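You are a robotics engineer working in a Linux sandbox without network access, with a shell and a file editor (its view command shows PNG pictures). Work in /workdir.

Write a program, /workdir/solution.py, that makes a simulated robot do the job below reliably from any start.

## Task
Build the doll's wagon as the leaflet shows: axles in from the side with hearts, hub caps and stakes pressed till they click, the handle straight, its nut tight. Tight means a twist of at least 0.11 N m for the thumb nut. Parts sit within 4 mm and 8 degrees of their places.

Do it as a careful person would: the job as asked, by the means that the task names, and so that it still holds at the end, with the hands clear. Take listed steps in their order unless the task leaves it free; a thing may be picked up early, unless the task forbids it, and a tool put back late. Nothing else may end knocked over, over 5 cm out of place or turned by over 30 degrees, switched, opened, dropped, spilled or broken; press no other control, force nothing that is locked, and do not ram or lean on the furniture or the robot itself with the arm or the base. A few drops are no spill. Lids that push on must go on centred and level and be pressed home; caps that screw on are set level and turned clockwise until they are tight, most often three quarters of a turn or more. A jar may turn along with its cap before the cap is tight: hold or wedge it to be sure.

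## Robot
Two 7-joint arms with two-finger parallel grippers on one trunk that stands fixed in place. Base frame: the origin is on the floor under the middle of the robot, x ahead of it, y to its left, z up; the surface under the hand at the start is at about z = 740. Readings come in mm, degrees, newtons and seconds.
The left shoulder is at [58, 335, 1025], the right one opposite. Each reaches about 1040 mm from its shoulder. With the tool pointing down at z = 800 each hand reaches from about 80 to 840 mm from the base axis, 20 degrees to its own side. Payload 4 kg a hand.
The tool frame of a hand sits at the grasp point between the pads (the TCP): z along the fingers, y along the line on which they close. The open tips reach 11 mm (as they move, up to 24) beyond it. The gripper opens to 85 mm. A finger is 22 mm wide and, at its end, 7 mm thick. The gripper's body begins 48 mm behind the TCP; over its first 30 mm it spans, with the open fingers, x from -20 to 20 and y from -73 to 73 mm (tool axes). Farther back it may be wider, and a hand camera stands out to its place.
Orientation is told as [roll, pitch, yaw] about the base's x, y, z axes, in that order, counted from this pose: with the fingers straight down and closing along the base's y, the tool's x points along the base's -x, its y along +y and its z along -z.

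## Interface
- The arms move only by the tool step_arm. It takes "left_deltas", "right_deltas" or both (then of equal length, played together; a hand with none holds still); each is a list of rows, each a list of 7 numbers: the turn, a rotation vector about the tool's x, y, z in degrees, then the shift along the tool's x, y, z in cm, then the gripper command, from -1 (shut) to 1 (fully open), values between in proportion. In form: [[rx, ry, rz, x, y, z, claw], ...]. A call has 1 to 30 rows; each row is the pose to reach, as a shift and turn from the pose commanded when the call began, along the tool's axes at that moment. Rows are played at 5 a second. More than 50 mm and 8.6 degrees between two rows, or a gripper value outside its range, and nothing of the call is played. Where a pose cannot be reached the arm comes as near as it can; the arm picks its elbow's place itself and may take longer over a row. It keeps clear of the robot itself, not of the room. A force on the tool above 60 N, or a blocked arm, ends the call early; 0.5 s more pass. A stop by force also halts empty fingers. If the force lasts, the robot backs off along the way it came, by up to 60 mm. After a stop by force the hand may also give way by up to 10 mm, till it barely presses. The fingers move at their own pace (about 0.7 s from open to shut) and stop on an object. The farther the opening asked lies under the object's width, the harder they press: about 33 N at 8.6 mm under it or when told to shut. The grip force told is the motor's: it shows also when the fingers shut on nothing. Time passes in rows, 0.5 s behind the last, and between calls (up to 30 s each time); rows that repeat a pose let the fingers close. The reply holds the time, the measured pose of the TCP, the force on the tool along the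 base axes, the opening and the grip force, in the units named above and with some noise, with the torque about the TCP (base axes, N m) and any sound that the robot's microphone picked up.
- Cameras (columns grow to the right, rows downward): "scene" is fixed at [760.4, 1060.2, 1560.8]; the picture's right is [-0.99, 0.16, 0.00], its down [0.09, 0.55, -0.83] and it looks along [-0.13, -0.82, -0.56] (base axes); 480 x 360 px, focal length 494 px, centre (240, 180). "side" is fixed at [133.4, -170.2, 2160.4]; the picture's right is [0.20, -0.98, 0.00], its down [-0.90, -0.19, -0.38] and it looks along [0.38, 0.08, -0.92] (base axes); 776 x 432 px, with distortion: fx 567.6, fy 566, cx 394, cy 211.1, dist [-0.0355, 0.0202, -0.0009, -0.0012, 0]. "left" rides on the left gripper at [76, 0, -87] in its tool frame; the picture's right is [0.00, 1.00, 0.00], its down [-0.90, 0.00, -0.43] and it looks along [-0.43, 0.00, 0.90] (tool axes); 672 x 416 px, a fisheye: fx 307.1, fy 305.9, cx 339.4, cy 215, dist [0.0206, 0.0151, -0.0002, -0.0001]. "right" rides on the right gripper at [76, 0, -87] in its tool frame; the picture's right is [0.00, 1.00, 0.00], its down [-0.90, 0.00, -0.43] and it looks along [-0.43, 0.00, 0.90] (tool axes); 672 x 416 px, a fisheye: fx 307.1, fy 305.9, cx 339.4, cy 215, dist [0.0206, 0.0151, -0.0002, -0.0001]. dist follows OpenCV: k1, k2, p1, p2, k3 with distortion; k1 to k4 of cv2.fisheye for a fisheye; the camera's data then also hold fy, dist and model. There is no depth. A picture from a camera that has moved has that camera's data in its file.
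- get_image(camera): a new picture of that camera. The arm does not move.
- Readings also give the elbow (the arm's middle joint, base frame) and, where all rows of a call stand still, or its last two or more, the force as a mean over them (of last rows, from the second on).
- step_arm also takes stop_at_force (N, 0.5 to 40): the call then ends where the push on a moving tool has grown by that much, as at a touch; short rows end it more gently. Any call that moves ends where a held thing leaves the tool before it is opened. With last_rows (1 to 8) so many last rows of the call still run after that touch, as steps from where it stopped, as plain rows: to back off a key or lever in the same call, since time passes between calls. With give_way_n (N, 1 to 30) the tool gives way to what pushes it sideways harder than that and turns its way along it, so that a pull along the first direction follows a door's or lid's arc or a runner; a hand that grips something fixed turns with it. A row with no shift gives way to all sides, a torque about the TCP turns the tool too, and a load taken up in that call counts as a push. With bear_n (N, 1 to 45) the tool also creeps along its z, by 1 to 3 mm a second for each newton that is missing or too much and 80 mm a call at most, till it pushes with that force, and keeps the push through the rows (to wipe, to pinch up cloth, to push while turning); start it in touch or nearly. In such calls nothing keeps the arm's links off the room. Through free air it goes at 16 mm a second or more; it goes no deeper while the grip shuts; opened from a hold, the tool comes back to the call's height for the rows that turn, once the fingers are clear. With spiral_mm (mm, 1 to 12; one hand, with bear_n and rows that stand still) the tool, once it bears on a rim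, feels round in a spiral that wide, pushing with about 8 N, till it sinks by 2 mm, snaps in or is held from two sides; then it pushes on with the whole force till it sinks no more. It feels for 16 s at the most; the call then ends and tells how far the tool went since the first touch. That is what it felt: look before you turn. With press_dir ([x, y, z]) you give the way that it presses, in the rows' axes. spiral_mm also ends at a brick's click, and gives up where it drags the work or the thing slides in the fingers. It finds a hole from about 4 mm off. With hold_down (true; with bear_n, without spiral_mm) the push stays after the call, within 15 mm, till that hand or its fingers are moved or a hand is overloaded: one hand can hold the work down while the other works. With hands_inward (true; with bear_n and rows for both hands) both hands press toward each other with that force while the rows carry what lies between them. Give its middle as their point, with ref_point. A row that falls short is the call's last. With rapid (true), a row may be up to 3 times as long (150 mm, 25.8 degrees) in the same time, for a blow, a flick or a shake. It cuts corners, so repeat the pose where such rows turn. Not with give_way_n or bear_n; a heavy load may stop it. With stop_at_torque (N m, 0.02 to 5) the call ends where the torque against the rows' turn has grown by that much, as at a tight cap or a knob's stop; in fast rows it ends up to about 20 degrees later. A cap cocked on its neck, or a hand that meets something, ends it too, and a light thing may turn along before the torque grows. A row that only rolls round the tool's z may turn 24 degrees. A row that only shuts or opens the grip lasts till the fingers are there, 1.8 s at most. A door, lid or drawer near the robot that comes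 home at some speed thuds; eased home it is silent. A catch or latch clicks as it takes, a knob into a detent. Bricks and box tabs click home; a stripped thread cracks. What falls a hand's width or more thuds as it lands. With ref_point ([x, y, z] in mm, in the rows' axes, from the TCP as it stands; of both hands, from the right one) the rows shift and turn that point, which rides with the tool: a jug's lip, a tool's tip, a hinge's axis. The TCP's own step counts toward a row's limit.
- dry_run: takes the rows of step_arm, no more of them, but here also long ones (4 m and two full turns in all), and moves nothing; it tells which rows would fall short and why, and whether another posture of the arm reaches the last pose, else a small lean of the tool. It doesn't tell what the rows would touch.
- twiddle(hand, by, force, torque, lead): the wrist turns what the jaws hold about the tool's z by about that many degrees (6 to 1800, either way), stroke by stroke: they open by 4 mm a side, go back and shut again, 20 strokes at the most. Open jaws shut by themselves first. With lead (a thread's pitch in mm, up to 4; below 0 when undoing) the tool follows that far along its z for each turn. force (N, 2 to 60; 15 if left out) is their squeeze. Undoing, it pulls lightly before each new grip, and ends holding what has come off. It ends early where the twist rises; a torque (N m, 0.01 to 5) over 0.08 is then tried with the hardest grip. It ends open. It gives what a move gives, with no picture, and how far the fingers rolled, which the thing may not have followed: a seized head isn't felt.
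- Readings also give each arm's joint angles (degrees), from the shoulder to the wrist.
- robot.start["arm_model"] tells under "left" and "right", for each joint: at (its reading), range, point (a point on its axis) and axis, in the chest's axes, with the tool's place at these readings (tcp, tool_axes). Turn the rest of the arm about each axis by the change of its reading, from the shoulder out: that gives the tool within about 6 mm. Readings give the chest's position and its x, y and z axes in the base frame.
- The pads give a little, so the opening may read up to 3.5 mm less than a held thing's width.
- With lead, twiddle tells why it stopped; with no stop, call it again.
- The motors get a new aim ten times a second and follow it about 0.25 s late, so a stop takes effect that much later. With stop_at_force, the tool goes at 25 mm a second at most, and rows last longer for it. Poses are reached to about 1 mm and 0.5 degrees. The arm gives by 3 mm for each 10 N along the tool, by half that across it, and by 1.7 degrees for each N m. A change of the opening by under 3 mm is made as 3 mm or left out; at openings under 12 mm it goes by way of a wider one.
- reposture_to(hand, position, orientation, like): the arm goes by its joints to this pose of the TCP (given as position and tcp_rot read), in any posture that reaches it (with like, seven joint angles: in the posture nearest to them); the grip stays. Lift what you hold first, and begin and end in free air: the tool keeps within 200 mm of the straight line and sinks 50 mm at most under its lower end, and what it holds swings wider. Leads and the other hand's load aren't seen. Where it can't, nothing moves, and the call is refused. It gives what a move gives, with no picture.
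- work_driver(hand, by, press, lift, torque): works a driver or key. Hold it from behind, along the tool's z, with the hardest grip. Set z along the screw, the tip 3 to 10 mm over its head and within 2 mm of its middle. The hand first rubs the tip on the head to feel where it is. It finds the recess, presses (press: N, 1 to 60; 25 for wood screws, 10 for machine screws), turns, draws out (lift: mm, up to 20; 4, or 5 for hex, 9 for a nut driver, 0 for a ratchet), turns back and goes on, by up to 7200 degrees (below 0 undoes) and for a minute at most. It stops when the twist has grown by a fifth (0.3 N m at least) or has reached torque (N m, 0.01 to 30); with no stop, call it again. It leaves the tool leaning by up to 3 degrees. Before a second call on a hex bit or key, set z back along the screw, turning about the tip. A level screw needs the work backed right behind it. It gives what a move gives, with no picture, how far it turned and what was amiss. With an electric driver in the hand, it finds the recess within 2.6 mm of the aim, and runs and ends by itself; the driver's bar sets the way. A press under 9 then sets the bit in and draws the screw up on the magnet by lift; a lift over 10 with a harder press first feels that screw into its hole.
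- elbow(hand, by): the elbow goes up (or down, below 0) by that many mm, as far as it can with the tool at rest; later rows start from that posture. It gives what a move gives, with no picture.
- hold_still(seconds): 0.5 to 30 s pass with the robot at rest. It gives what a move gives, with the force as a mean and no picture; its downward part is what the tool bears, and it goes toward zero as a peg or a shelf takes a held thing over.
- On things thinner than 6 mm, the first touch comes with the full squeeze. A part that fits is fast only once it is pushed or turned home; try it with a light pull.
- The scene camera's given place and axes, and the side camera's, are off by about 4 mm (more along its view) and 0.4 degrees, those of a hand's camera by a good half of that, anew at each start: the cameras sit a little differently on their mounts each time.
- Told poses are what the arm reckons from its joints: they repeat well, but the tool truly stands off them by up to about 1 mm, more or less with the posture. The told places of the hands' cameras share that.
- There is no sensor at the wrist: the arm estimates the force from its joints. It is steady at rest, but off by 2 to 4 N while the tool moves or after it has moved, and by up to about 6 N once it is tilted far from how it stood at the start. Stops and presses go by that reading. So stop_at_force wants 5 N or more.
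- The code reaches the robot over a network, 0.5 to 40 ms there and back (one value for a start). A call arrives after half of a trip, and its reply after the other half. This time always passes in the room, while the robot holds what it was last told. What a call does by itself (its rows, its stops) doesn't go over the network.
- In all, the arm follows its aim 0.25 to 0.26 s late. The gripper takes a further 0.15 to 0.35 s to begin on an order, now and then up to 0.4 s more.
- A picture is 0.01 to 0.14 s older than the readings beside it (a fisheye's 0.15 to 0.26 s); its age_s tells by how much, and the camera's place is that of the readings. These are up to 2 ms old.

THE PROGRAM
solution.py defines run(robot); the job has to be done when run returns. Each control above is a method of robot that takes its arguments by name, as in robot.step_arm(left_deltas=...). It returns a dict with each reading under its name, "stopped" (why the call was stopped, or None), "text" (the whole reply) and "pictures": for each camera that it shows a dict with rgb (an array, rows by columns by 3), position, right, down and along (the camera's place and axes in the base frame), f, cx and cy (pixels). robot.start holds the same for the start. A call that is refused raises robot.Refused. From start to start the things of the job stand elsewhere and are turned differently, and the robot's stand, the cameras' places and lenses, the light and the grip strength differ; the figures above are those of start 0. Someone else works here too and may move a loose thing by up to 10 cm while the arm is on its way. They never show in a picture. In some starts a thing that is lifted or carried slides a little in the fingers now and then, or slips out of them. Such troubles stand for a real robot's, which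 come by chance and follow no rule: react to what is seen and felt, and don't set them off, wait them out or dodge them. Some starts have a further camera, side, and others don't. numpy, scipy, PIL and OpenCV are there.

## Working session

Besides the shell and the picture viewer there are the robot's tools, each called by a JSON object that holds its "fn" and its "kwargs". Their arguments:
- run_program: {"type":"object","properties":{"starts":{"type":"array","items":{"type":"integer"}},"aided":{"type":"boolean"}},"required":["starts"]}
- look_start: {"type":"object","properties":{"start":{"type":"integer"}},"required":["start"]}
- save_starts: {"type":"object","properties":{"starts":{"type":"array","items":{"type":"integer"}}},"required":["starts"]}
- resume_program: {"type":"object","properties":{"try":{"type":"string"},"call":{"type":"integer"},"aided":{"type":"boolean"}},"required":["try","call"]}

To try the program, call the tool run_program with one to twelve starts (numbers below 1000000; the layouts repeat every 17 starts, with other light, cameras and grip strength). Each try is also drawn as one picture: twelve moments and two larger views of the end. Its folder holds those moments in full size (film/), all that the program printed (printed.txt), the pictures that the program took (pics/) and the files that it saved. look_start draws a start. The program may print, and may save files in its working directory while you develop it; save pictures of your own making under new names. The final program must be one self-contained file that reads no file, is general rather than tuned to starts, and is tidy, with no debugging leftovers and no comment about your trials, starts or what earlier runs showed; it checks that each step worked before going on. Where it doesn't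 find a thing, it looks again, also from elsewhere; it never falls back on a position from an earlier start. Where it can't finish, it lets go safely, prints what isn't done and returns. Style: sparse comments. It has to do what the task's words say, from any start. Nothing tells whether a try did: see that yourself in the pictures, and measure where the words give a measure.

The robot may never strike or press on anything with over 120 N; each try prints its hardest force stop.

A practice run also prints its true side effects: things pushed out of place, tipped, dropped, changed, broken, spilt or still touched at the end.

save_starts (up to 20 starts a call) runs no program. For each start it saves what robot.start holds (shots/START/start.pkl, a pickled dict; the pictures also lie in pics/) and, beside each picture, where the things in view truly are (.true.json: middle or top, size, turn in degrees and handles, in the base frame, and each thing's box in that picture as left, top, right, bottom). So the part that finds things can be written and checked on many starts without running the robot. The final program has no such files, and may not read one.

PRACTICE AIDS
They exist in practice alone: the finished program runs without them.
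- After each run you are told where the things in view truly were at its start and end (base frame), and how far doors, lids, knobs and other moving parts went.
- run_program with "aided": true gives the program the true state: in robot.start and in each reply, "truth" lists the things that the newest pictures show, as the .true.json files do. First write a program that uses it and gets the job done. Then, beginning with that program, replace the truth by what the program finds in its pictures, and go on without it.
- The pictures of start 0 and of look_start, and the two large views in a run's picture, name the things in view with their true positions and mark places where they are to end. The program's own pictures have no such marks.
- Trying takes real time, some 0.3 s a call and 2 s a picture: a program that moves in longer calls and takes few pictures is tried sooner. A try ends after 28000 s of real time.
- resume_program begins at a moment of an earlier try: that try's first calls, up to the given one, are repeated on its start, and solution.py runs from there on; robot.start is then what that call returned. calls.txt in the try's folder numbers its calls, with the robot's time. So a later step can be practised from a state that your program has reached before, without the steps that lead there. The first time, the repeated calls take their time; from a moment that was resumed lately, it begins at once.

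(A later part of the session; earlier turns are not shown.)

```bash
cd /workdir && ls -la . src dev && wc -l src/* && cat build.sh && cat src/a_geom.py
```

```text
.:
total 148
drwxr-xr-x 11 agent agent  4096 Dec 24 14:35 .
drwxr-xr-x 22 root  root   4096 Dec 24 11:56 ..
drwxr-xr-x  2 agent agent  4096 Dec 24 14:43 __pycache__
-rwxr-xr-x  1 agent agent   193 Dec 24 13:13 build.sh
drwxr-xr-x  2 agent agent  4096 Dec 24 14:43 dev
-rwxr-xr-x  1 agent agent   277 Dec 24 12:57 lg
drwxr-xr-x  2 agent agent  4096 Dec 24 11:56 pics
drwxr-xr-x 57 agent agent  4096 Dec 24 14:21 runs
drwxr-xr-x 27 agent agent  4096 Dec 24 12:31 shots
-rw-r--r--  1 agent agent 92451 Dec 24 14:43 solution.py
drwxr-xr-x  2 agent agent  4096 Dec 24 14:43 src
drwxr-xr-x  2 agent agent  4096 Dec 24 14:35 src_proto
drwxr-xr-x  3 agent agent  4096 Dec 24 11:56 start0
drwxr-xr-x  2 agent agent  4096 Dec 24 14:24 v
-rw-r--r--  1 agent agent   873 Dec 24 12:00 view.py

dev:
total 172
drwxr-xr-x  2 agent agent  4096 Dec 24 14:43 .
drwxr-xr-x 11 agent agent  4096 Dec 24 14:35 ..
-rw-r--r--  1 agent agent  4134 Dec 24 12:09 ba.py
-rw-r--r--  1 agent agent  1605 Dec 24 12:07 base0.py
-rw-r--r--  1 agent agent   721 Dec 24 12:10 cal.pkl
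-rw-r--r--  1 agent agent   721 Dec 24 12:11 cal2.pkl
-rw-r--r--  1 agent agent   108 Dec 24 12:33 feat.py
-rw-r--r--  1 agent agent  1689 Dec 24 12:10 fing.py
-rw-r--r--  1 agent agent  1226 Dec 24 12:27 m2.py
-rw-r--r--  1 agent agent   691 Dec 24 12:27 m3.py
-rw-r--r--  1 agent agent  1706 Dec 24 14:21 maps.py
-rw-r--r--  1 agent agent  1708 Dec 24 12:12 meas.py
-rw-r--r--  1 agent agent  5208 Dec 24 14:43 mock.py
-rw-r--r--  1 agent agent  3235 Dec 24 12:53 off.py
-rw-r--r--  1 agent agent   114 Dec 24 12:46 sub.py
-rw-r--r--  1 agent agent   580 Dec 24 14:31 t1.py
-rw-r--r--  1 agent agent  1561 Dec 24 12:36 t2.py
-rw-r--r--  1 agent agent  1052 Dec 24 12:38 t3.py
-rw-r--r--  1 agent agent  2307 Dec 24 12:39 t4.py
-rw-r--r--  1 agent agent  1291 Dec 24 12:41 t5.py
-rw-r--r--  1 agent agent   353 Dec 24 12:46 t6.py
-rw-r--r--  1 agent agent   303 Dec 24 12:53 t7.py
-rw-r--r--  1 agent agent   912 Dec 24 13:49 t8.py
-rw-r--r--  1 agent agent  1184 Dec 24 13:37 t9.py
-rw-r--r--  1 agent agent  4147 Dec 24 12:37 things0.pkl
-rw-r--r--  1 agent agent  4147 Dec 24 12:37 things4.pkl
-rw-r--r--  1 agent agent  4147 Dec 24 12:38 things9.pkl
-rw-r--r--  1 agent agent  5455 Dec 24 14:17 wrap.py
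-rw-r--r--  1 agent agent   102 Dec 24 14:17 x1.py
-rw-r--r--  1 agent agent  3371 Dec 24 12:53 x2.py
-rw-r--r--  1 agent agent  3025 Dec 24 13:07 x3.py
-rw-r--r--  1 agent agent  2131 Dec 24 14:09 x4.py
-rw-r--r--  1 agent agent   820 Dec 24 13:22 x5.py
-rw-r--r--  1 agent agent 15215 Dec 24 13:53 xlib.py

src:
total 116
drwxr-xr-x  2 agent agent  4096 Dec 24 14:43 .
drwxr-xr-x 11 agent agent  4096 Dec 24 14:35 ..
-rw-r--r--  1 agent agent  5936 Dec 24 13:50 a_geom.py
-rw-r--r--  1 agent agent 17341 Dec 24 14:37 b_vision.py
-rw-r--r--  1 agent agent  5674 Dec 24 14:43 c_arm.py
-rw-r--r--  1 agent agent 11585 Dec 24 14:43 d_rig.py
-rw-r--r--  1 agent agent  8292 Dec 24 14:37 e_find.py
-rw-r--r--  1 agent agent 15582 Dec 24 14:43 f_handle.py
-rw-r--r--  1 agent agent 27569 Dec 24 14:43 g_build.py
-rw-r--r--  1 agent agent   472 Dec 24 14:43 z_run.py
  154 src/a_geom.py
  334 src/b_vision.py
  120 src/c_arm.py
  235 src/d_rig.py
  149 src/e_find.py
  283 src/f_handle.py
  557 src/g_build.py
   14 src/z_run.py
 1846 total
#!/bin/bash
cd /workdir
if [ -n "$1" ]; then cat src/[a-y]_*.py dev/wrap.py "$@" > solution.py; else cat src/[a-z]_*.py > solution.py; fi
python3 -m py_compile solution.py && wc -l solution.py
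"""Builds the doll's wagon with two arms and their hand cameras. Lengths in mm, angles in degrees."""
import itertools

import cv2
import numpy as np
from scipy.spatial import ConvexHull
from scipy.spatial.transform import Rotation

TABLE = 740.0
X, Y, Z = np.eye(3)
inv, norm = np.linalg.inv, np.linalg.norm


class Trouble(Exception):
    """A step did not work."""


# ---------------------------------------------------------------- poses

def shift(x=0.0, y=0.0, z=0.0):
    T = np.eye(4)
    T[:3, 3] = x, y, z
    return T


def turn(vector):
    T = np.eye(4)
    T[:3, :3] = cv2.Rodrigues(np.radians(np.asarray(vector, float)))[0]
    return T


def turn_of(T):
    return Rotation.from_matrix(T[:3, :3]).as_rotvec(degrees=True)


def unit(v):
    return v / (norm(v, axis=-1, keepdims=True) + 1e-12)


def frame(origin, z, x):
    """The pose with this z axis and with its x axis as near to x as can be."""
    T = shift(*origin)
    T[:3, 2] = unit(np.asarray(z, float))
    T[:3, 1] = unit(np.cross(T[:3, 2], x))
    T[:3, 0] = np.cross(T[:3, 1], T[:3, 2])
    return T


def put(T, points):
    return np.asarray(points, float) @ T[:3, :3].T + T[:3, 3]


def about(point, T):
    return shift(*point) @ T @ shift(*-np.asarray(point, float))


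def level(x, y, yaw, z=TABLE):
    return shift(x, y, z) @ turn(Z * yaw)


def heading(v):
    return np.degrees(np.arctan2(v[1], v[0]))


def angle(a, b):
    return np.degrees(np.arccos(np.clip(unit(a) @ unit(b), -1, 1)))


def wrap(degrees):
    return (degrees + 180) % 360 - 180


def between(A, B, s):
    D = inv(A) @ B
    return A @ shift(*D[:3, 3] * s) @ turn(turn_of(D) * s)


# ---------------------------------------------------------------- shapes

class Solid:
    """A convex piece. Paint (a hole, a disc) is only seen, never touched."""

    def __init__(self, points, colour=None, paint=False):
        points = np.asarray(points, float)
        hull = ConvexHull(points)
        self.colour, self.paint = colour, paint
        self.corners = points[hull.vertices]
        self.planes = hull.equations[np.unique(hull.equations.round(3), axis=0, return_index=True)[1]]
        self.centre = (points.min(0) + points.max(0)) / 2
        self.radius = norm(points - self.centre, axis=1).max()
        step = max(5.0, self.radius / 9)
        edges = {tuple(sorted(e)) for t in hull.simplices for e in itertools.combinations(t, 2)}
        skin = np.vstack([np.linspace(points[i], points[j], int(norm(points[i] - points[j]) / step) + 2)
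                          for i, j in sorted(edges)])
        skin = skin[np.argsort(-norm(skin - self.centre, axis=1), kind="stable")]
        self.skin = skin[np.unique(np.round((skin - self.centre) / step), axis=0, return_index=True)[1]]

    def distance(self, points):
        return (points @ self.planes[:, :3].T + self.planes[:, 3]).max(-1)


def box(xs, ys, zs, colour=None, bevel=0.0):
    corners = np.array(list(itertools.product(xs, ys, zs)), float)
    inward = np.sign(corners.mean(0) - corners) * bevel
    return Solid(np.vstack([corners + inward * (1 - e) for e in np.eye(3)]), colour)


def lathe(profile, colour=None, at=np.eye(4), sides=24, **more):
    """A solid round the z axis of `at`, from (z, radius) pairs."""
    a = np.arange(sides) * 2 * np.pi / sides
    return Solid(put(at, [(r * c, r * s, z) for z, r in profile for c, s in zip(np.cos(a), np.sin(a))]),
                 colour, **more)


def spot(point, normal, radius, colour="hole", proud=0.2):
    at = frame(point, normal, np.roll(normal, 1))
    return lathe([(proud - 0.05, radius), (proud, radius)], colour, at, paint=True)


def rail(length, colour):
    return [box((-length / 2, length / 2), (-11, 11), (0, 10), colour, 0.8)] + [
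        spot((s * (length / 2 - 13), 0, z), n, 5.5) for s in (-1, 1) for z, n in ((10, Z), (0, -Z))]


AXLES = (62, -62)                       # the body's frame: deck top, x to the tongue, z up when on its wheels
AXLE_DEPTH, HALF_WIDTH, STUD = -44, 55, (142, 0, -30)
CORNERS = [(-87, 42), (-87, -42), (87, 42), (87, -42)]
SHAFT = 151

# Axles, caps and stakes have their origin at the leading end and go in along their z.
SHAPES = {
    "body": [box((-100, 100), (-55, 55), (-10, 0), "red", 0.8), box((73, 172), (-12, 12), (-40, -30), "wood", 0.6),
             lathe([(0, 4), (23, 4)], "steel", shift(*STUD), 12)]
            + [box((x - 11, x + 11), (-55, 55), (-56, -10), "wood", 0.6) for x in AXLES]
            + [spot((x, s * 55, AXLE_DEPTH), s * Y, 3.5) for x in AXLES for s in (-1, 1)]
            + [spot((x, y, 0), Z, 3.7) for x, y in CORNERS],
    "wheel": [lathe([(-7, 26.5), (-5.5, 28), (5.5, 28), (7, 26.5)], "black", sides=32)]
             + [spot(s * 7 * Z, s * Z, 19.75, "yellow") for s in (-1, 1)]
             + [spot(s * 7 * Z, s * Z, 5, proud=0.4) for s in (-1, 1)],
    "axle": [lathe([(-SHAFT, 3), (-2, 3), (0, 1.5)], "pale", sides=16),
             lathe([(-SHAFT - 12, 8), (-SHAFT - 11, 9), (-SHAFT, 9)], "white")],
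    "cap": [lathe([(-13, 7.3), (-11, 8.8), (0, 8.8)], "blue"), spot((0, 0, 0), Z, 3.7)],
    "stake": [lathe([(-9, 3.5), (-2, 3.5), (0, 1.8)], "wood", sides=16), lathe([(-21, 8.5), (-9, 8.5)], "wood"),
              lathe([(-48, 3), (-46, 4.9), (-21, 4.9)], "wood", sides=16)],
    "long rail": rail(200, "white"),
    "short rail": rail(110, "blue"),
    "handle": [box((-11, 90), (-11, 11), (0, 9), "red", 0.8), box((87, 101), (-24, 24), (0, 9), "red", 1.2),
               spot((0, 0, 9), Z, 4.4), spot((0, 0, 0), -Z, 4.4)],
    "nut": [lathe([(0, 10.5), (1.5, 11.9), (12.5, 11.9), (14, 10.5)], "brass"), spot((0, 0, 14), Z, 4)],
    "rack": [box((-49, 49), (-74, 74), (0, 16), "brown")],
    "cradle": [box((-60, 60), (-40, 40), (0, 6), "brown")]
              + [box((x - 4.5, x + 4.5), (-40, 40), (6, 23), "brown") for x in (-45, 45)],
    "block": [box((-20, 20), (-80, 80), (0, 20), "brown")] + [spot((0, y, 20), Z, 3.7) for y in (-60, -20, 20, 60)],
}
```

```bash
cd /workdir && cat src/b_vision.py src/c_arm.py
```

```text
class Thing:
    """A part or fixture. Its pose T counts from what it is on: the room, a hand or another thing."""

    def __init__(self, kind, T, on=None, solids=None):
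        self.kind, self.T, self.on = kind, T, on
        self.solids = solids or SHAPES[kind]
        corners = np.vstack([s.corners for s in self.solids])
        self.centre = (corners.min(0) + corners.max(0)) / 2
        self.lost = self.propped = False

    def base(self, view=None):
        return np.eye(4) if self.on is None else self.on.pose(view)

    def pose(self, view=None):
        return self.base(view) @ self.T

    def middle(self):
        return put(self.pose(), self.centre)

    def move_to(self, on):
        T = self.pose()
        self.on = on
        self.T = inv(self.base()) @ T

    def rides(self, other):
        return self is other or self.on is other or isinstance(self.on, Thing) and self.on.rides(other)

    def pieces(self, view=None):
        T = self.pose(view)
        return [(s, T) for s in self.solids]


def first_hit(origin, rays, pieces):
    """For each ray the index of the nearest piece it meets (-1 for none) and the distance."""
    who, depth = np.full(len(rays), -1), np.full(len(rays), np.inf)
    for i, (solid, T) in enumerate(pieces):
        start = (origin - T[:3, 3]) @ T[:3, :3]
        local = rays @ T[:3, :3]
        to = solid.centre - start
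        near = np.flatnonzero(to @ to - (local @ to) ** 2 < solid.radius ** 2)
        if len(near):
            slope = local[near] @ solid.planes[:, :3].T + 1e-12
            t = -(solid.planes[:, :3] @ start + solid.planes[:, 3]) / slope
            enter, leave = np.where(slope < 0, t, -np.inf).max(1), np.where(slope > 0, t, np.inf).min(1)
            hit = (enter < leave) & (enter > 0) & (enter < depth[near])
            who[near[hit]], depth[near[hit]] = i, enter[hit]
    return who, depth


def separation(pieces, others, enough=40.0):
    """The smallest gap between two sets of pieces, up to `enough`; negative where they overlap."""
    pieces, others = ([p for p in group if not p[0].paint] for group in (pieces, others))
    if not pieces or not others:
        return enough
    centres = np.array([put(T, s.centre) for s, T in pieces])
    radii = np.array([s.radius for s, _ in pieces])
    for b, B in others:
        back = inv(B)
        bound = b.distance(put(back, centres)) - radii
        for i in np.argsort(bound):
            if bound[i] >= enough:
                break
            a, A = pieces[i]
            enough = min(enough, b.distance(put(back @ A, a.skin)).min())
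            if b.radius < 200:
                enough = min(enough, a.distance(put(inv(A) @ B, b.skin)).min())
    return enough


# ---------------------------------------------------------------- seeing

def ramp(x, low, high):
    return np.clip((x - low) / (high - low), 0, 1)


def sample(image, uv):
    uv = uv.astype(np.float32)
    return cv2.remap(image, uv[..., 0], uv[..., 1], cv2.INTER_LINEAR, borderMode=cv2.BORDER_REPLICATE)


class View:
    """A hand camera's picture, balanced so that the table is a neutral 1."""

    def __init__(self, hand, picture, hands):
        self.hand = hand
        self.tools = {h: h.T for h in hands}
        self.arms = [piece for h in hands for piece in h.pieces()]
        self.focal = np.array([picture["f"], picture["fy"]])
        self.centre = np.array([picture["cx"], picture["cy"]])
        self.bend = np.r_[np.asarray(picture["dist"])[3::-1], 1]
        rgb = np.asarray(picture["rgb"], np.float32)
        self.size = np.array(rgb.shape[1::-1])
        few = cv2.blur(rgb, (5, 5))[::4, ::4].reshape(-1, 3) + 1
        few = few[few.sum(1) > np.percentile(few.sum(1), 50)]
        tint = few / few.mean(1, keepdims=True)
        if hand.tint is None:
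            hand.tint = np.median(tint, 0)
        plain = norm(tint - hand.tint, axis=1) < 0.1
        white = np.median(few[plain], 0) if plain.sum() > 300 else hand.tint * np.median(few.mean(1))
        self.rgb = (rgb / white).astype(np.float32)
        self.maps = {}

    def pose(self):
        return self.tools[self.hand] @ self.hand.mount

    def lens(self, points):
        r = norm(points[..., :2], axis=-1, keepdims=True) + 1e-9
        t = np.arctan2(r, points[..., 2:])
        return points[..., :2] / r * t * np.polyval(self.bend, np.minimum(t * t, 2)) * self.focal + self.centre

    def project(self, points):
        return self.lens(put(inv(self.pose()), points))

    def rays(self, uv):
        xy = (uv - self.centre) / self.focal
        t = r = norm(xy, axis=-1, keepdims=True) + 1e-9
        for _ in range(6):
            t = r / np.polyval(self.bend, t * t)
        return np.concatenate([xy / r * np.sin(t), np.cos(t)], -1) @ self.pose()[:3, :3].T

    def holds(self, uv, margin=4):
        inside = ((uv > margin) & (uv < self.size - 1 - margin)).all(-1)
        return inside & (norm(uv - self.centre, axis=-1) < 0.48 * self.size[0])

    def likeness(self, colour):
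        if colour not in self.maps:
            soft = cv2.GaussianBlur(self.rgb, (0, 0), 0.7) + 0.04
            r, g, b = np.log(soft).transpose(2, 0, 1)
            value = soft.max(2)
            red = ramp(r - g - 0.5 * (g - b), 0.45, 0.95)
            warm = (g - b - 0.3 * np.maximum(r - g, 0)) * (1 - red)
            if colour == "hole":
                image = -np.log(value) / 0.7
            elif colour == "dot":
                image = ramp(value / cv2.morphologyEx(value, cv2.MORPH_CLOSE, np.ones((25, 25))), 0.8, 0.35)
            elif colour == "white":
                around = cv2.medianBlur(np.clip(value * 150, 0, 255).astype(np.uint8), 81) / np.float32(150)
                image = ramp(soft.min(2) / (around + 0.01), 0.85, 1.12)
            else:
                image = {"red": red, "blue": ramp(b - r, 0.25, 0.8), "wood": ramp(warm, 0.08, 0.28),
                         "pale": ramp(warm, 0.05, 0.2) * ramp(warm, 0.55, 0.35) * ramp(value, 0.4, 0.8),
                         "brown": ramp(warm, 0.25, 0.45) * ramp(r - g, 0.12, 0.25),
                         "brass": ramp(warm, 0.35, 0.75), "yellow": ramp(2 * g - b - r, 0.35, 0.8),
                         "black": ramp(value, 0.55, 0.3) * ramp(warm, 0.35, 0.15) * (1 - red),
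                         }.get(colour, 0 * red)
            self.maps[colour] = image.astype(np.float32)
        return self.maps[colour]

    def covered(self, pieces):
        """The mask of the pixels that these pieces fill."""
        mask = np.zeros(self.size[::-1], np.uint8)
        for solid, T in (p for p in pieces if p[0].colour):
            points = put(inv(self.pose()) @ T, solid.skin)
            uv = self.lens(points[unit(points)[:, 2] > 0.2])
            if len(uv) > 2:
                cv2.fillConvexPoly(mask, cv2.convexHull(uv.astype(np.int32)), 1)
        return cv2.dilate(mask, np.ones((7, 7)))

    def outline(self, solid, T):
        """Points round the solid's silhouette (its own frame), their pixels and the outward normals."""
        seen = inv(self.pose()) @ T
        corners = put(seen, solid.corners)
        flat = corners @ frame((0, 0, 0), put(seen, solid.centre), X + 0.01 * Y)[:3, :3]
        flat = flat[:, :2] / np.maximum(flat[:, 2:], 1)
        ring = cv2.convexHull(flat.astype(np.float32) * 1000, returnPoints=False)[:, 0]
        ring = np.r_[ring, ring[0]]
        run = np.r_[0, np.cumsum(norm(np.diff(unit(corners[ring]), axis=0), axis=1))] * self.focal[0]
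        count = int(np.clip(run[-1] / 3, 12, 160))
        at = (np.arange(count) + 0.5) * run[-1] / count
        points, ahead = (np.stack([np.interp(at + d, run, c) for c in solid.corners[ring].T], 1) for d in (0, 0.2))
        uv = self.lens(put(seen, points))
        along = unit(self.lens(put(seen, ahead)) - uv)
        return points, uv, np.stack([along[:, 1], -along[:, 0]], 1)

    def edges(self, thing, scene, reach):
        """Where the picture has the thing's outline: points, normals, matched offsets, found flags, solids."""
        T, origin = thing.pose(self), self.pose()[:3, 3]
        own = [s for s in thing.solids if s.colour not in ("white", "steel")]
        pieces = [(s, T) for s in own] + [(s, T) for s in thing.solids if s not in own]
        pieces += [p for p in scene + self.arms if p[0].colour]
        rings = [self.outline(s, T) for s in own]
        index = np.concatenate([np.full(len(r[0]), i) for i, r in enumerate(rings)])
        points, uv, out = (np.vstack(part) for part in zip(*rings))
        probes = self.rays(np.vstack([uv - 0.8 * out, uv + 2.5 * out]))
        who, depth = (a.reshape(2, -1) for a in first_hit(origin, probes, pieces))
        colours = np.array([s.colour for s, _ in pieces] + ["table"])
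        inner, outer = colours[index], colours[who[1]]
        paint = np.array([s.paint for s in own])[index]
        clear = (depth[1] > norm(put(T, points) - origin, axis=1) - 3) & (inner != outer)
        clear &= (inner != "black") | (outer != "finger")
        keep = (who[0] == index) & clear & self.holds(uv) & (~paint | (who[1] >= 0) & (who[1] < len(thing.solids)))
        points, uv, out, index, inner, outer = (a[keep] for a in (points, uv, out, index, inner, outer))
        if not len(points):
            return points, out, np.zeros(0), np.zeros(0, bool), index

        t = np.arange(-reach - 1.5, reach + 1.6, 0.5)
        line = uv[:, None] + t[:, None] * out[:, None]
        profile = np.zeros(line.shape[:2])
        for colour in set(inner):
            profile[inner == colour] = sample(self.likeness(colour), line[inner == colour])
        for colour in set(outer) & {"red", "yellow", "black"}:
            some = (outer == colour) & (inner != "hole")
            if some.any():
                profile[some] = (profile[some] - sample(self.likeness(colour), line[some])) * 0.6
        step = np.minimum(profile[:, :-6] - profile[:, 6:], 1.5)
        best = (step * (1 - 0.4 * (t[3:-3] / reach) ** 2)).argmax(1)
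        offset = t[3:-3][best]
        found = step[np.arange(len(best)), best] > 0.3
        for _ in range(2):
            rgb = sample(self.rgb, uv[:, None] + (offset[:, None] + np.linspace(-2, 2, 9))[..., None] * out[:, None])
            span = rgb[:, :1] - rgb[:, -1:]
            share = np.clip(((rgb - rgb[:, -1:]) * span).sum(2) / ((span * span).sum(2) + 1e-6), 0, 1)
            offset = offset + np.clip((share.sum(1) - 4.5) * 0.5, -0.8, 0.8)
        return points, out, (uv * out).sum(1) + offset, found, index


FLAT = (15, 15, 0, 0, 0, 10)
FREE = (10, 10, 10, 15, 15, 15)


def fit(things, views, others, give=FLAT, reach=8, tune=False):
    """Moves the things till their outlines match the views; `give` is how far each may go along and about
    the axes of what it is on. With `tune` the camera's mount moves too. Returns the outline points
    that matched and those in view."""
    sigma = np.r_[np.tile(give, len(things)), np.array([3, 3, 3, 0.5, 0.5, 0.5]) * tune] + 1e-6
    total = np.zeros(len(sigma))
    for width in (reach, max(reach / 2, 3), 3, 2):
        marks = [(i, v, *v.edges(t, [p for o in others if o is not t for p in o.pieces(v)], width))
                 for i, t in enumerate(things) for v in views]
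        for tolerance in (0.7 * width, 0.45 * width, 0.3 * width):
            H, g = np.diag(sigma ** -2), -total * sigma ** -2
            hits = count = 0
            for i, view, points, out, target, found, index in marks:
                thing = things[i]
                to_camera = inv(view.pose()) @ thing.base(view)
                placed = put(thing.T, points)
                seen = put(to_camera, placed)
                now = (view.lens(seen) * out).sum(1)
                slope = np.stack([(view.lens(seen + 0.1 * e) * out).sum(1) - now for e in np.eye(3)], 1) / 0.1
                pull = slope @ to_camera[:3, :3]
                J = np.hstack([pull, np.radians(np.cross(placed - put(thing.T, thing.centre), pull)),
                               -slope, -np.radians(np.cross(seen, slope))])
                error = target - now
                sharp = np.array([3.0 if s.paint else 1.0 for s in thing.solids if s.colour not in ("white", "steel")])
                weight = found * sharp[index] / (1 + (error / tolerance) ** 2) ** 2 / 2
                slots = np.r_[6 * i:6 * i + 6, -6:0]
                H[np.ix_(slots, slots)] += J.T @ (J * weight[:, None])
                g[slots] += J.T @ (weight * error)
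                hits += sharp[index] @ (found & (abs(error) < 1.3))
                count += sharp[index].sum()
            step = np.linalg.solve(H, g)
            total += step
            for thing, d in zip(things, step.reshape(-1, 6)):
                thing.T = shift(*d[:3]) @ about(put(thing.T, thing.centre), turn(d[3:])) @ thing.T
            if tune:
                views[0].hand.mount = views[0].hand.mount @ shift(*step[-6:-3]) @ turn(step[-3:])
    return hits, count


STANDING, OVER = turn(Y * 90), turn(X * 180)
WHEEL_SLOTS = [shift(x, y, 34) @ STANDING for x in (-28, 28) for y in (-40, 40)]
AXLE_SLOTS = [shift(86.5, y, 21) @ STANDING for y in (-22, 22)]
DECK = 69.7

# The ways each kind lies: its pose over a spot of the table, its colours with their heights, the turns to try.
LIES = {
    "body": [(OVER, {"red": 10, "wood": 50}, range(0, 360, 4)),
             (shift(0, 0, DECK), {"red": DECK, "wood": 40}, range(0, 360, 4))],
    "rack": [(shift(), {"brown": 16, "black": 52}, range(0, 180, 4))],
    "cradle": [(shift(), {"brown": 12, "pale": 23}, range(0, 360, 3))],
    "block": [(shift(), {"brown": 18, "dot": 20}, range(0, 180, 3))],
    "long rail": [(shift(), {"white": 10, "dot": 10}, np.arange(0, 180, 1.5))],
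    "short rail": [(shift(), {"blue": 7}, range(0, 180, 4))],
    "handle": [(shift(-45), {"red": 6}, range(0, 360, 5))],
    "nut": [(shift(), {"brass": 9}, [0]), (shift(-7, 0, 12) @ STANDING, {"brass": 16}, range(0, 180, 20))],
    "cap": [(OVER, {"blue": 8}, [0]), (shift(6.5, 0, 8.8) @ STANDING, {"blue": 11}, range(0, 360, 30)),
            (shift(0, 0, 13), {"blue": 8}, [0])],
    "stake": [(shift(23.8, 0, 10.8) @ turn(Y * 82), {"wood": 9}, range(0, 360, 12))],
    "wheel": [(shift(0, 0, 7), {"yellow": 14, "black": 12}, [0]),
              (shift(0, 0, 34) @ STANDING, {"black": 52}, range(0, 180, 10))],
    "axle": [(shift(81.5, 0, 2.9) @ turn(Y * 92.3), {"pale": 8}, range(0, 360, 2)),
             (shift(81.5, 0, 21) @ STANDING, {"pale": 23}, range(0, 360, 2))],
}
CONTENTS = {"rack": [("wheel", T) for T in WHEEL_SLOTS], "cradle": [("axle", T) for T in AXLE_SLOTS]}
CELL = 2.0


def from_above(views, colour, height, corner, shape, blockers):
    """A map of the colour's likeness at that height over the table, merged from the views."""
    grid = np.dstack([*(np.indices(shape) * CELL + np.reshape(corner, (2, 1, 1))), np.full(shape, TABLE + height)])
    total, weights = np.zeros(shape), np.full(shape, 1e-4)
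    for view in views:
        uv = view.project(grid)
        away = view.pose()[:3, 3] - grid
        far = norm(away, axis=2)
        hidden = view.covered(view.arms + [(s, T) for t in blockers for s, T in t.pieces(view)
                                           if put(T, s.corners)[:, 2].max() > TABLE + height + 3])
        weight = view.holds(uv) * (sample(hidden, uv) == 0) * (away[..., 2] / far) ** 3 * (300 / far) ** 2
        total += weight * sample(view.likeness(colour), uv)
        weights += weight
    return (total / weights).astype(np.float32)


def stencil(pieces, colour, yaw):
    """Positive where the pieces show the colour from above, negative round that."""
    half = int(max(norm(put(T, s.corners)[:, :2], axis=1).max() for s, T in pieces) / CELL) + 7
    mask = np.zeros((2 * half + 1,) * 2, np.uint8)
    for solid, T in sorted(pieces, key=lambda p: put(p[1], p[0].corners)[:, 2].max()):
        xy = put(turn(Z * yaw) @ T, solid.corners)[:, 1::-1] / CELL + half
        shows = solid.colour == {"dot": "hole"}.get(colour, colour)
        cv2.fillConvexPoly(mask, cv2.convexHull((xy * 16).astype(np.int32)), int(shows), shift=4)
    inner = cv2.erode(mask, np.ones((3, 3))) + 0.3 * mask
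    ring = cv2.dilate(mask, cv2.getStructuringElement(cv2.MORPH_ELLIPSE, (9, 9))) - mask
    return (inner / inner.sum() - ring / ring.sum()).astype(np.float32)


def search(pieces, colours, yaws, views, low, high, blockers, floor):
    """The best matches of pieces that lie on a floor between two corners, as (score, level pose)."""
    pad = len(stencil(pieces, next(iter(colours)), 0)) // 2
    corner = np.asarray(low, float) - pad * CELL
    shape = tuple((np.subtract(high, low) / CELL).astype(int) + 2 * pad + 1)
    maps = {c: from_above(views, c, floor + h, corner, shape, blockers) for c, h in colours.items()}
    best, best_yaw = np.zeros(np.subtract(shape, 2 * pad)), np.zeros(np.subtract(shape, 2 * pad))
    for yaw in yaws:
        parts = [np.maximum(cv2.matchTemplate(maps[c], stencil(pieces, c, yaw), cv2.TM_CCORR), 0) for c in colours]
        score = np.prod(parts, 0) ** (1 / len(parts))
        best_yaw[score > best] = yaw
        best = np.maximum(best, score)
    for _ in range(25):
        i, j = np.unravel_index(best.argmax(), best.shape)
        yield best[i, j], level(low[0] + i * CELL, low[1] + j * CELL, best_yaw[i, j], TABLE + floor)
        cv2.circle(best, (int(j), int(i)), 9, 0, -1)


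# ---------------------------------------------------------------- arms

MOUNT = frame((76, 0, -87), (-0.4298, 0, 0.9029), Y)
PALM = [box((-20, 20), (-38, 38), (-80, -62), "finger"),
        lathe([(-142, 42), (-85, 44), (-72, 30)], "finger", sides=12),
        lathe([(-340, 48), (-142, 46)], "arm", sides=12),
        Solid([(x, y, z) for x, z in ((56, -88), (94, -70), (110, -104), (95, -190), (40, -205), (40, -130))
               for y in (-32, 32)])]
FINGERS = {}


def tip_of(width):
    """How far the finger tips reach beyond the TCP at an opening."""
    return np.sqrt(57.5 ** 2 - (width / 2 - 5.5) ** 2) - 33


def gripper(width):
    width = int(round(np.clip(width, 0, 85)))
    if width not in FINGERS:
        w, t = width / 2, tip_of(width)
        outlines = [(11, [(w, t), (w + 7.5, t), (w + 9, t - 37), (w, t - 37)]),
                    (13.5, [(w + 8, t - 25), (w + 31, t - 47), (w + 31, t - 57), (w + 1, t - 48)]),
                    (19.5, [(w + 2, t - 41), (w + 13, t - 41), (20, -80), (7, -80)]),
                    (9, [(w + 31, t - 49), (w + 20, t - 54), (30, -88), (62 + width / 12, -64 - width / 3.5)])]
        FINGERS[width] = [Solid([(x, s * y, z) for y, z in yz for x in (-half, half)], "finger")
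                          for half, yz in outlines for s in (-1, 1)]
    return FINGERS[width] + PALM


def spin(axis, degrees):
    return turn(axis * degrees)[:3, :3]


class Hand:
    def __init__(self, start, name):
        self.name = name
        self.side = 1 if name == "left" else -1
        self.mount, self.tint, self.claw, self.opening, self.busy = MOUNT, None, 1.0, 85.0, False
        model = start["arm_model"][name]
        chest = frame(start["chest position"], start["chest axes"][2], start["chest axes"][0])
        self.rest, self.limits = np.array(model["at"]), np.array(model["range"])
        self.points, self.axes = put(chest, model["point"]), unit(np.array(model["axis"]) @ chest[:3, :3].T)
        self.tool = chest @ frame(model["tcp"], model["tool_axes"][2], model["tool_axes"][0])
        straight, (self.shoulder, elbow, wrist) = self.forward(np.zeros(7))
        self.straight, self.stem = straight[:3, :3], norm(straight[:3, 3] - wrist)
        self.signs = np.sign([turn_of(self.forward(e)[0] @ inv(straight)).sum() for e in np.eye(7)])
        self.bones = elbow[2] - self.shoulder[2], wrist[2] - elbow[2]
        self.links = [lathe([(-30, r), (b + 30, r)], "arm", sides=10) for b, r in zip(self.bones, (56, 48))]
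        self.read(start)
        self.aim = self.free = self.T

    def read(self, reply):
        get = lambda key: np.array(reply[f"{self.name}_{key}"], float)
        self.T = shift(*get("position"))
        self.T[:3, :3] = Rotation.from_euler("xyz", get("tcp_rot"), degrees=True).as_matrix() * [-1, 1, -1]
        self.q, self.width, self.force = get("joint angles"), float(get("grip_width")), get("ft_force")

    def pose(self, view=None):
        return view.tools[self] if view else self.T

    def forward(self, q):
        """The tool's pose and the places of shoulder, elbow and wrist at these joint angles."""
        T, joints = np.eye(4), []
        for point, axis, by in zip(self.points, self.axes, q - self.rest):
            joints.append(put(T, point))
            T = T @ about(point, turn(axis * by))
        return T @ self.tool, joints[1::2]

    def joints(self, T, swivel=0.0):
        """Joint angles for a pose with the elbow up (swivelled inward by that much); None if out of reach."""
        wrist = aim = T[:3, 3] - self.stem * T[:3, 2]
        a, b = self.bones
        for _ in range(3):
            line = aim - self.shoulder
            d = norm(line)
            if not 200 < d < a + b - 1:
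                return None
            up = spin(line / d, self.side * swivel) @ unit(Z - line * line[2] / d ** 2)
            hinge = np.cross(up, line / d)
            upper = spin(hinge, -np.degrees(np.arccos((a * a + d * d - b * b) / (2 * a * d)))) @ line / d
            A = np.column_stack([np.cross(hinge, upper), hinge, upper])
            bend = angle(upper, line - a * upper)
            first, second = (Rotation.from_matrix(M).as_euler("ZYZ", degrees=True)
                             for M in (A, (A @ spin(Y, bend)).T @ T[:3, :3] @ self.straight.T))
            if abs(first[2]) > 100:
                first = wrap(first * [1, -1, 1] + [180, 0, 180])
            q = np.r_[first, bend, second] * self.signs
            aim = aim + wrist - self.forward(q)[1][2]
        return q

    def strain(self, q):
        """How awkward a posture is: 0 is easy, 1 and more is not to be used."""
        if q is None:
            return 9.0
        room = np.minimum(q - self.limits[:, 0], self.limits[:, 1] - q)
        return max(*(1 - (room - 4) / 20), (45 - q[5]) / 27, (38 - q[3]) / 20, 0)

    def posture(self, T):
        """The easiest of a few postures for a pose, and its strain."""
        best = None, 9.0
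        for swivel in (0, -20, 15):
            q = self.joints(T, swivel)
            cost = self.strain(q) + abs(swivel) / 60
            if cost < best[1]:
                best = q, cost
            if q is None or best[1] < 0.3:
                break
        return best

    def pieces(self, T=None, width=None, q=None):
        """The gripper and, where the joint angles are known, the arm."""
        if T is None:
            T, q = self.T, self.q
        pieces = [(s, T) for s in gripper(self.width if width is None else width)]
        if q is not None:
            joints = self.forward(q)[1]
            pieces += [(s, frame(a, b - a, X + 0.1 * Y)) for s, a, b in zip(self.links, joints, joints[1:])]
        return pieces
```

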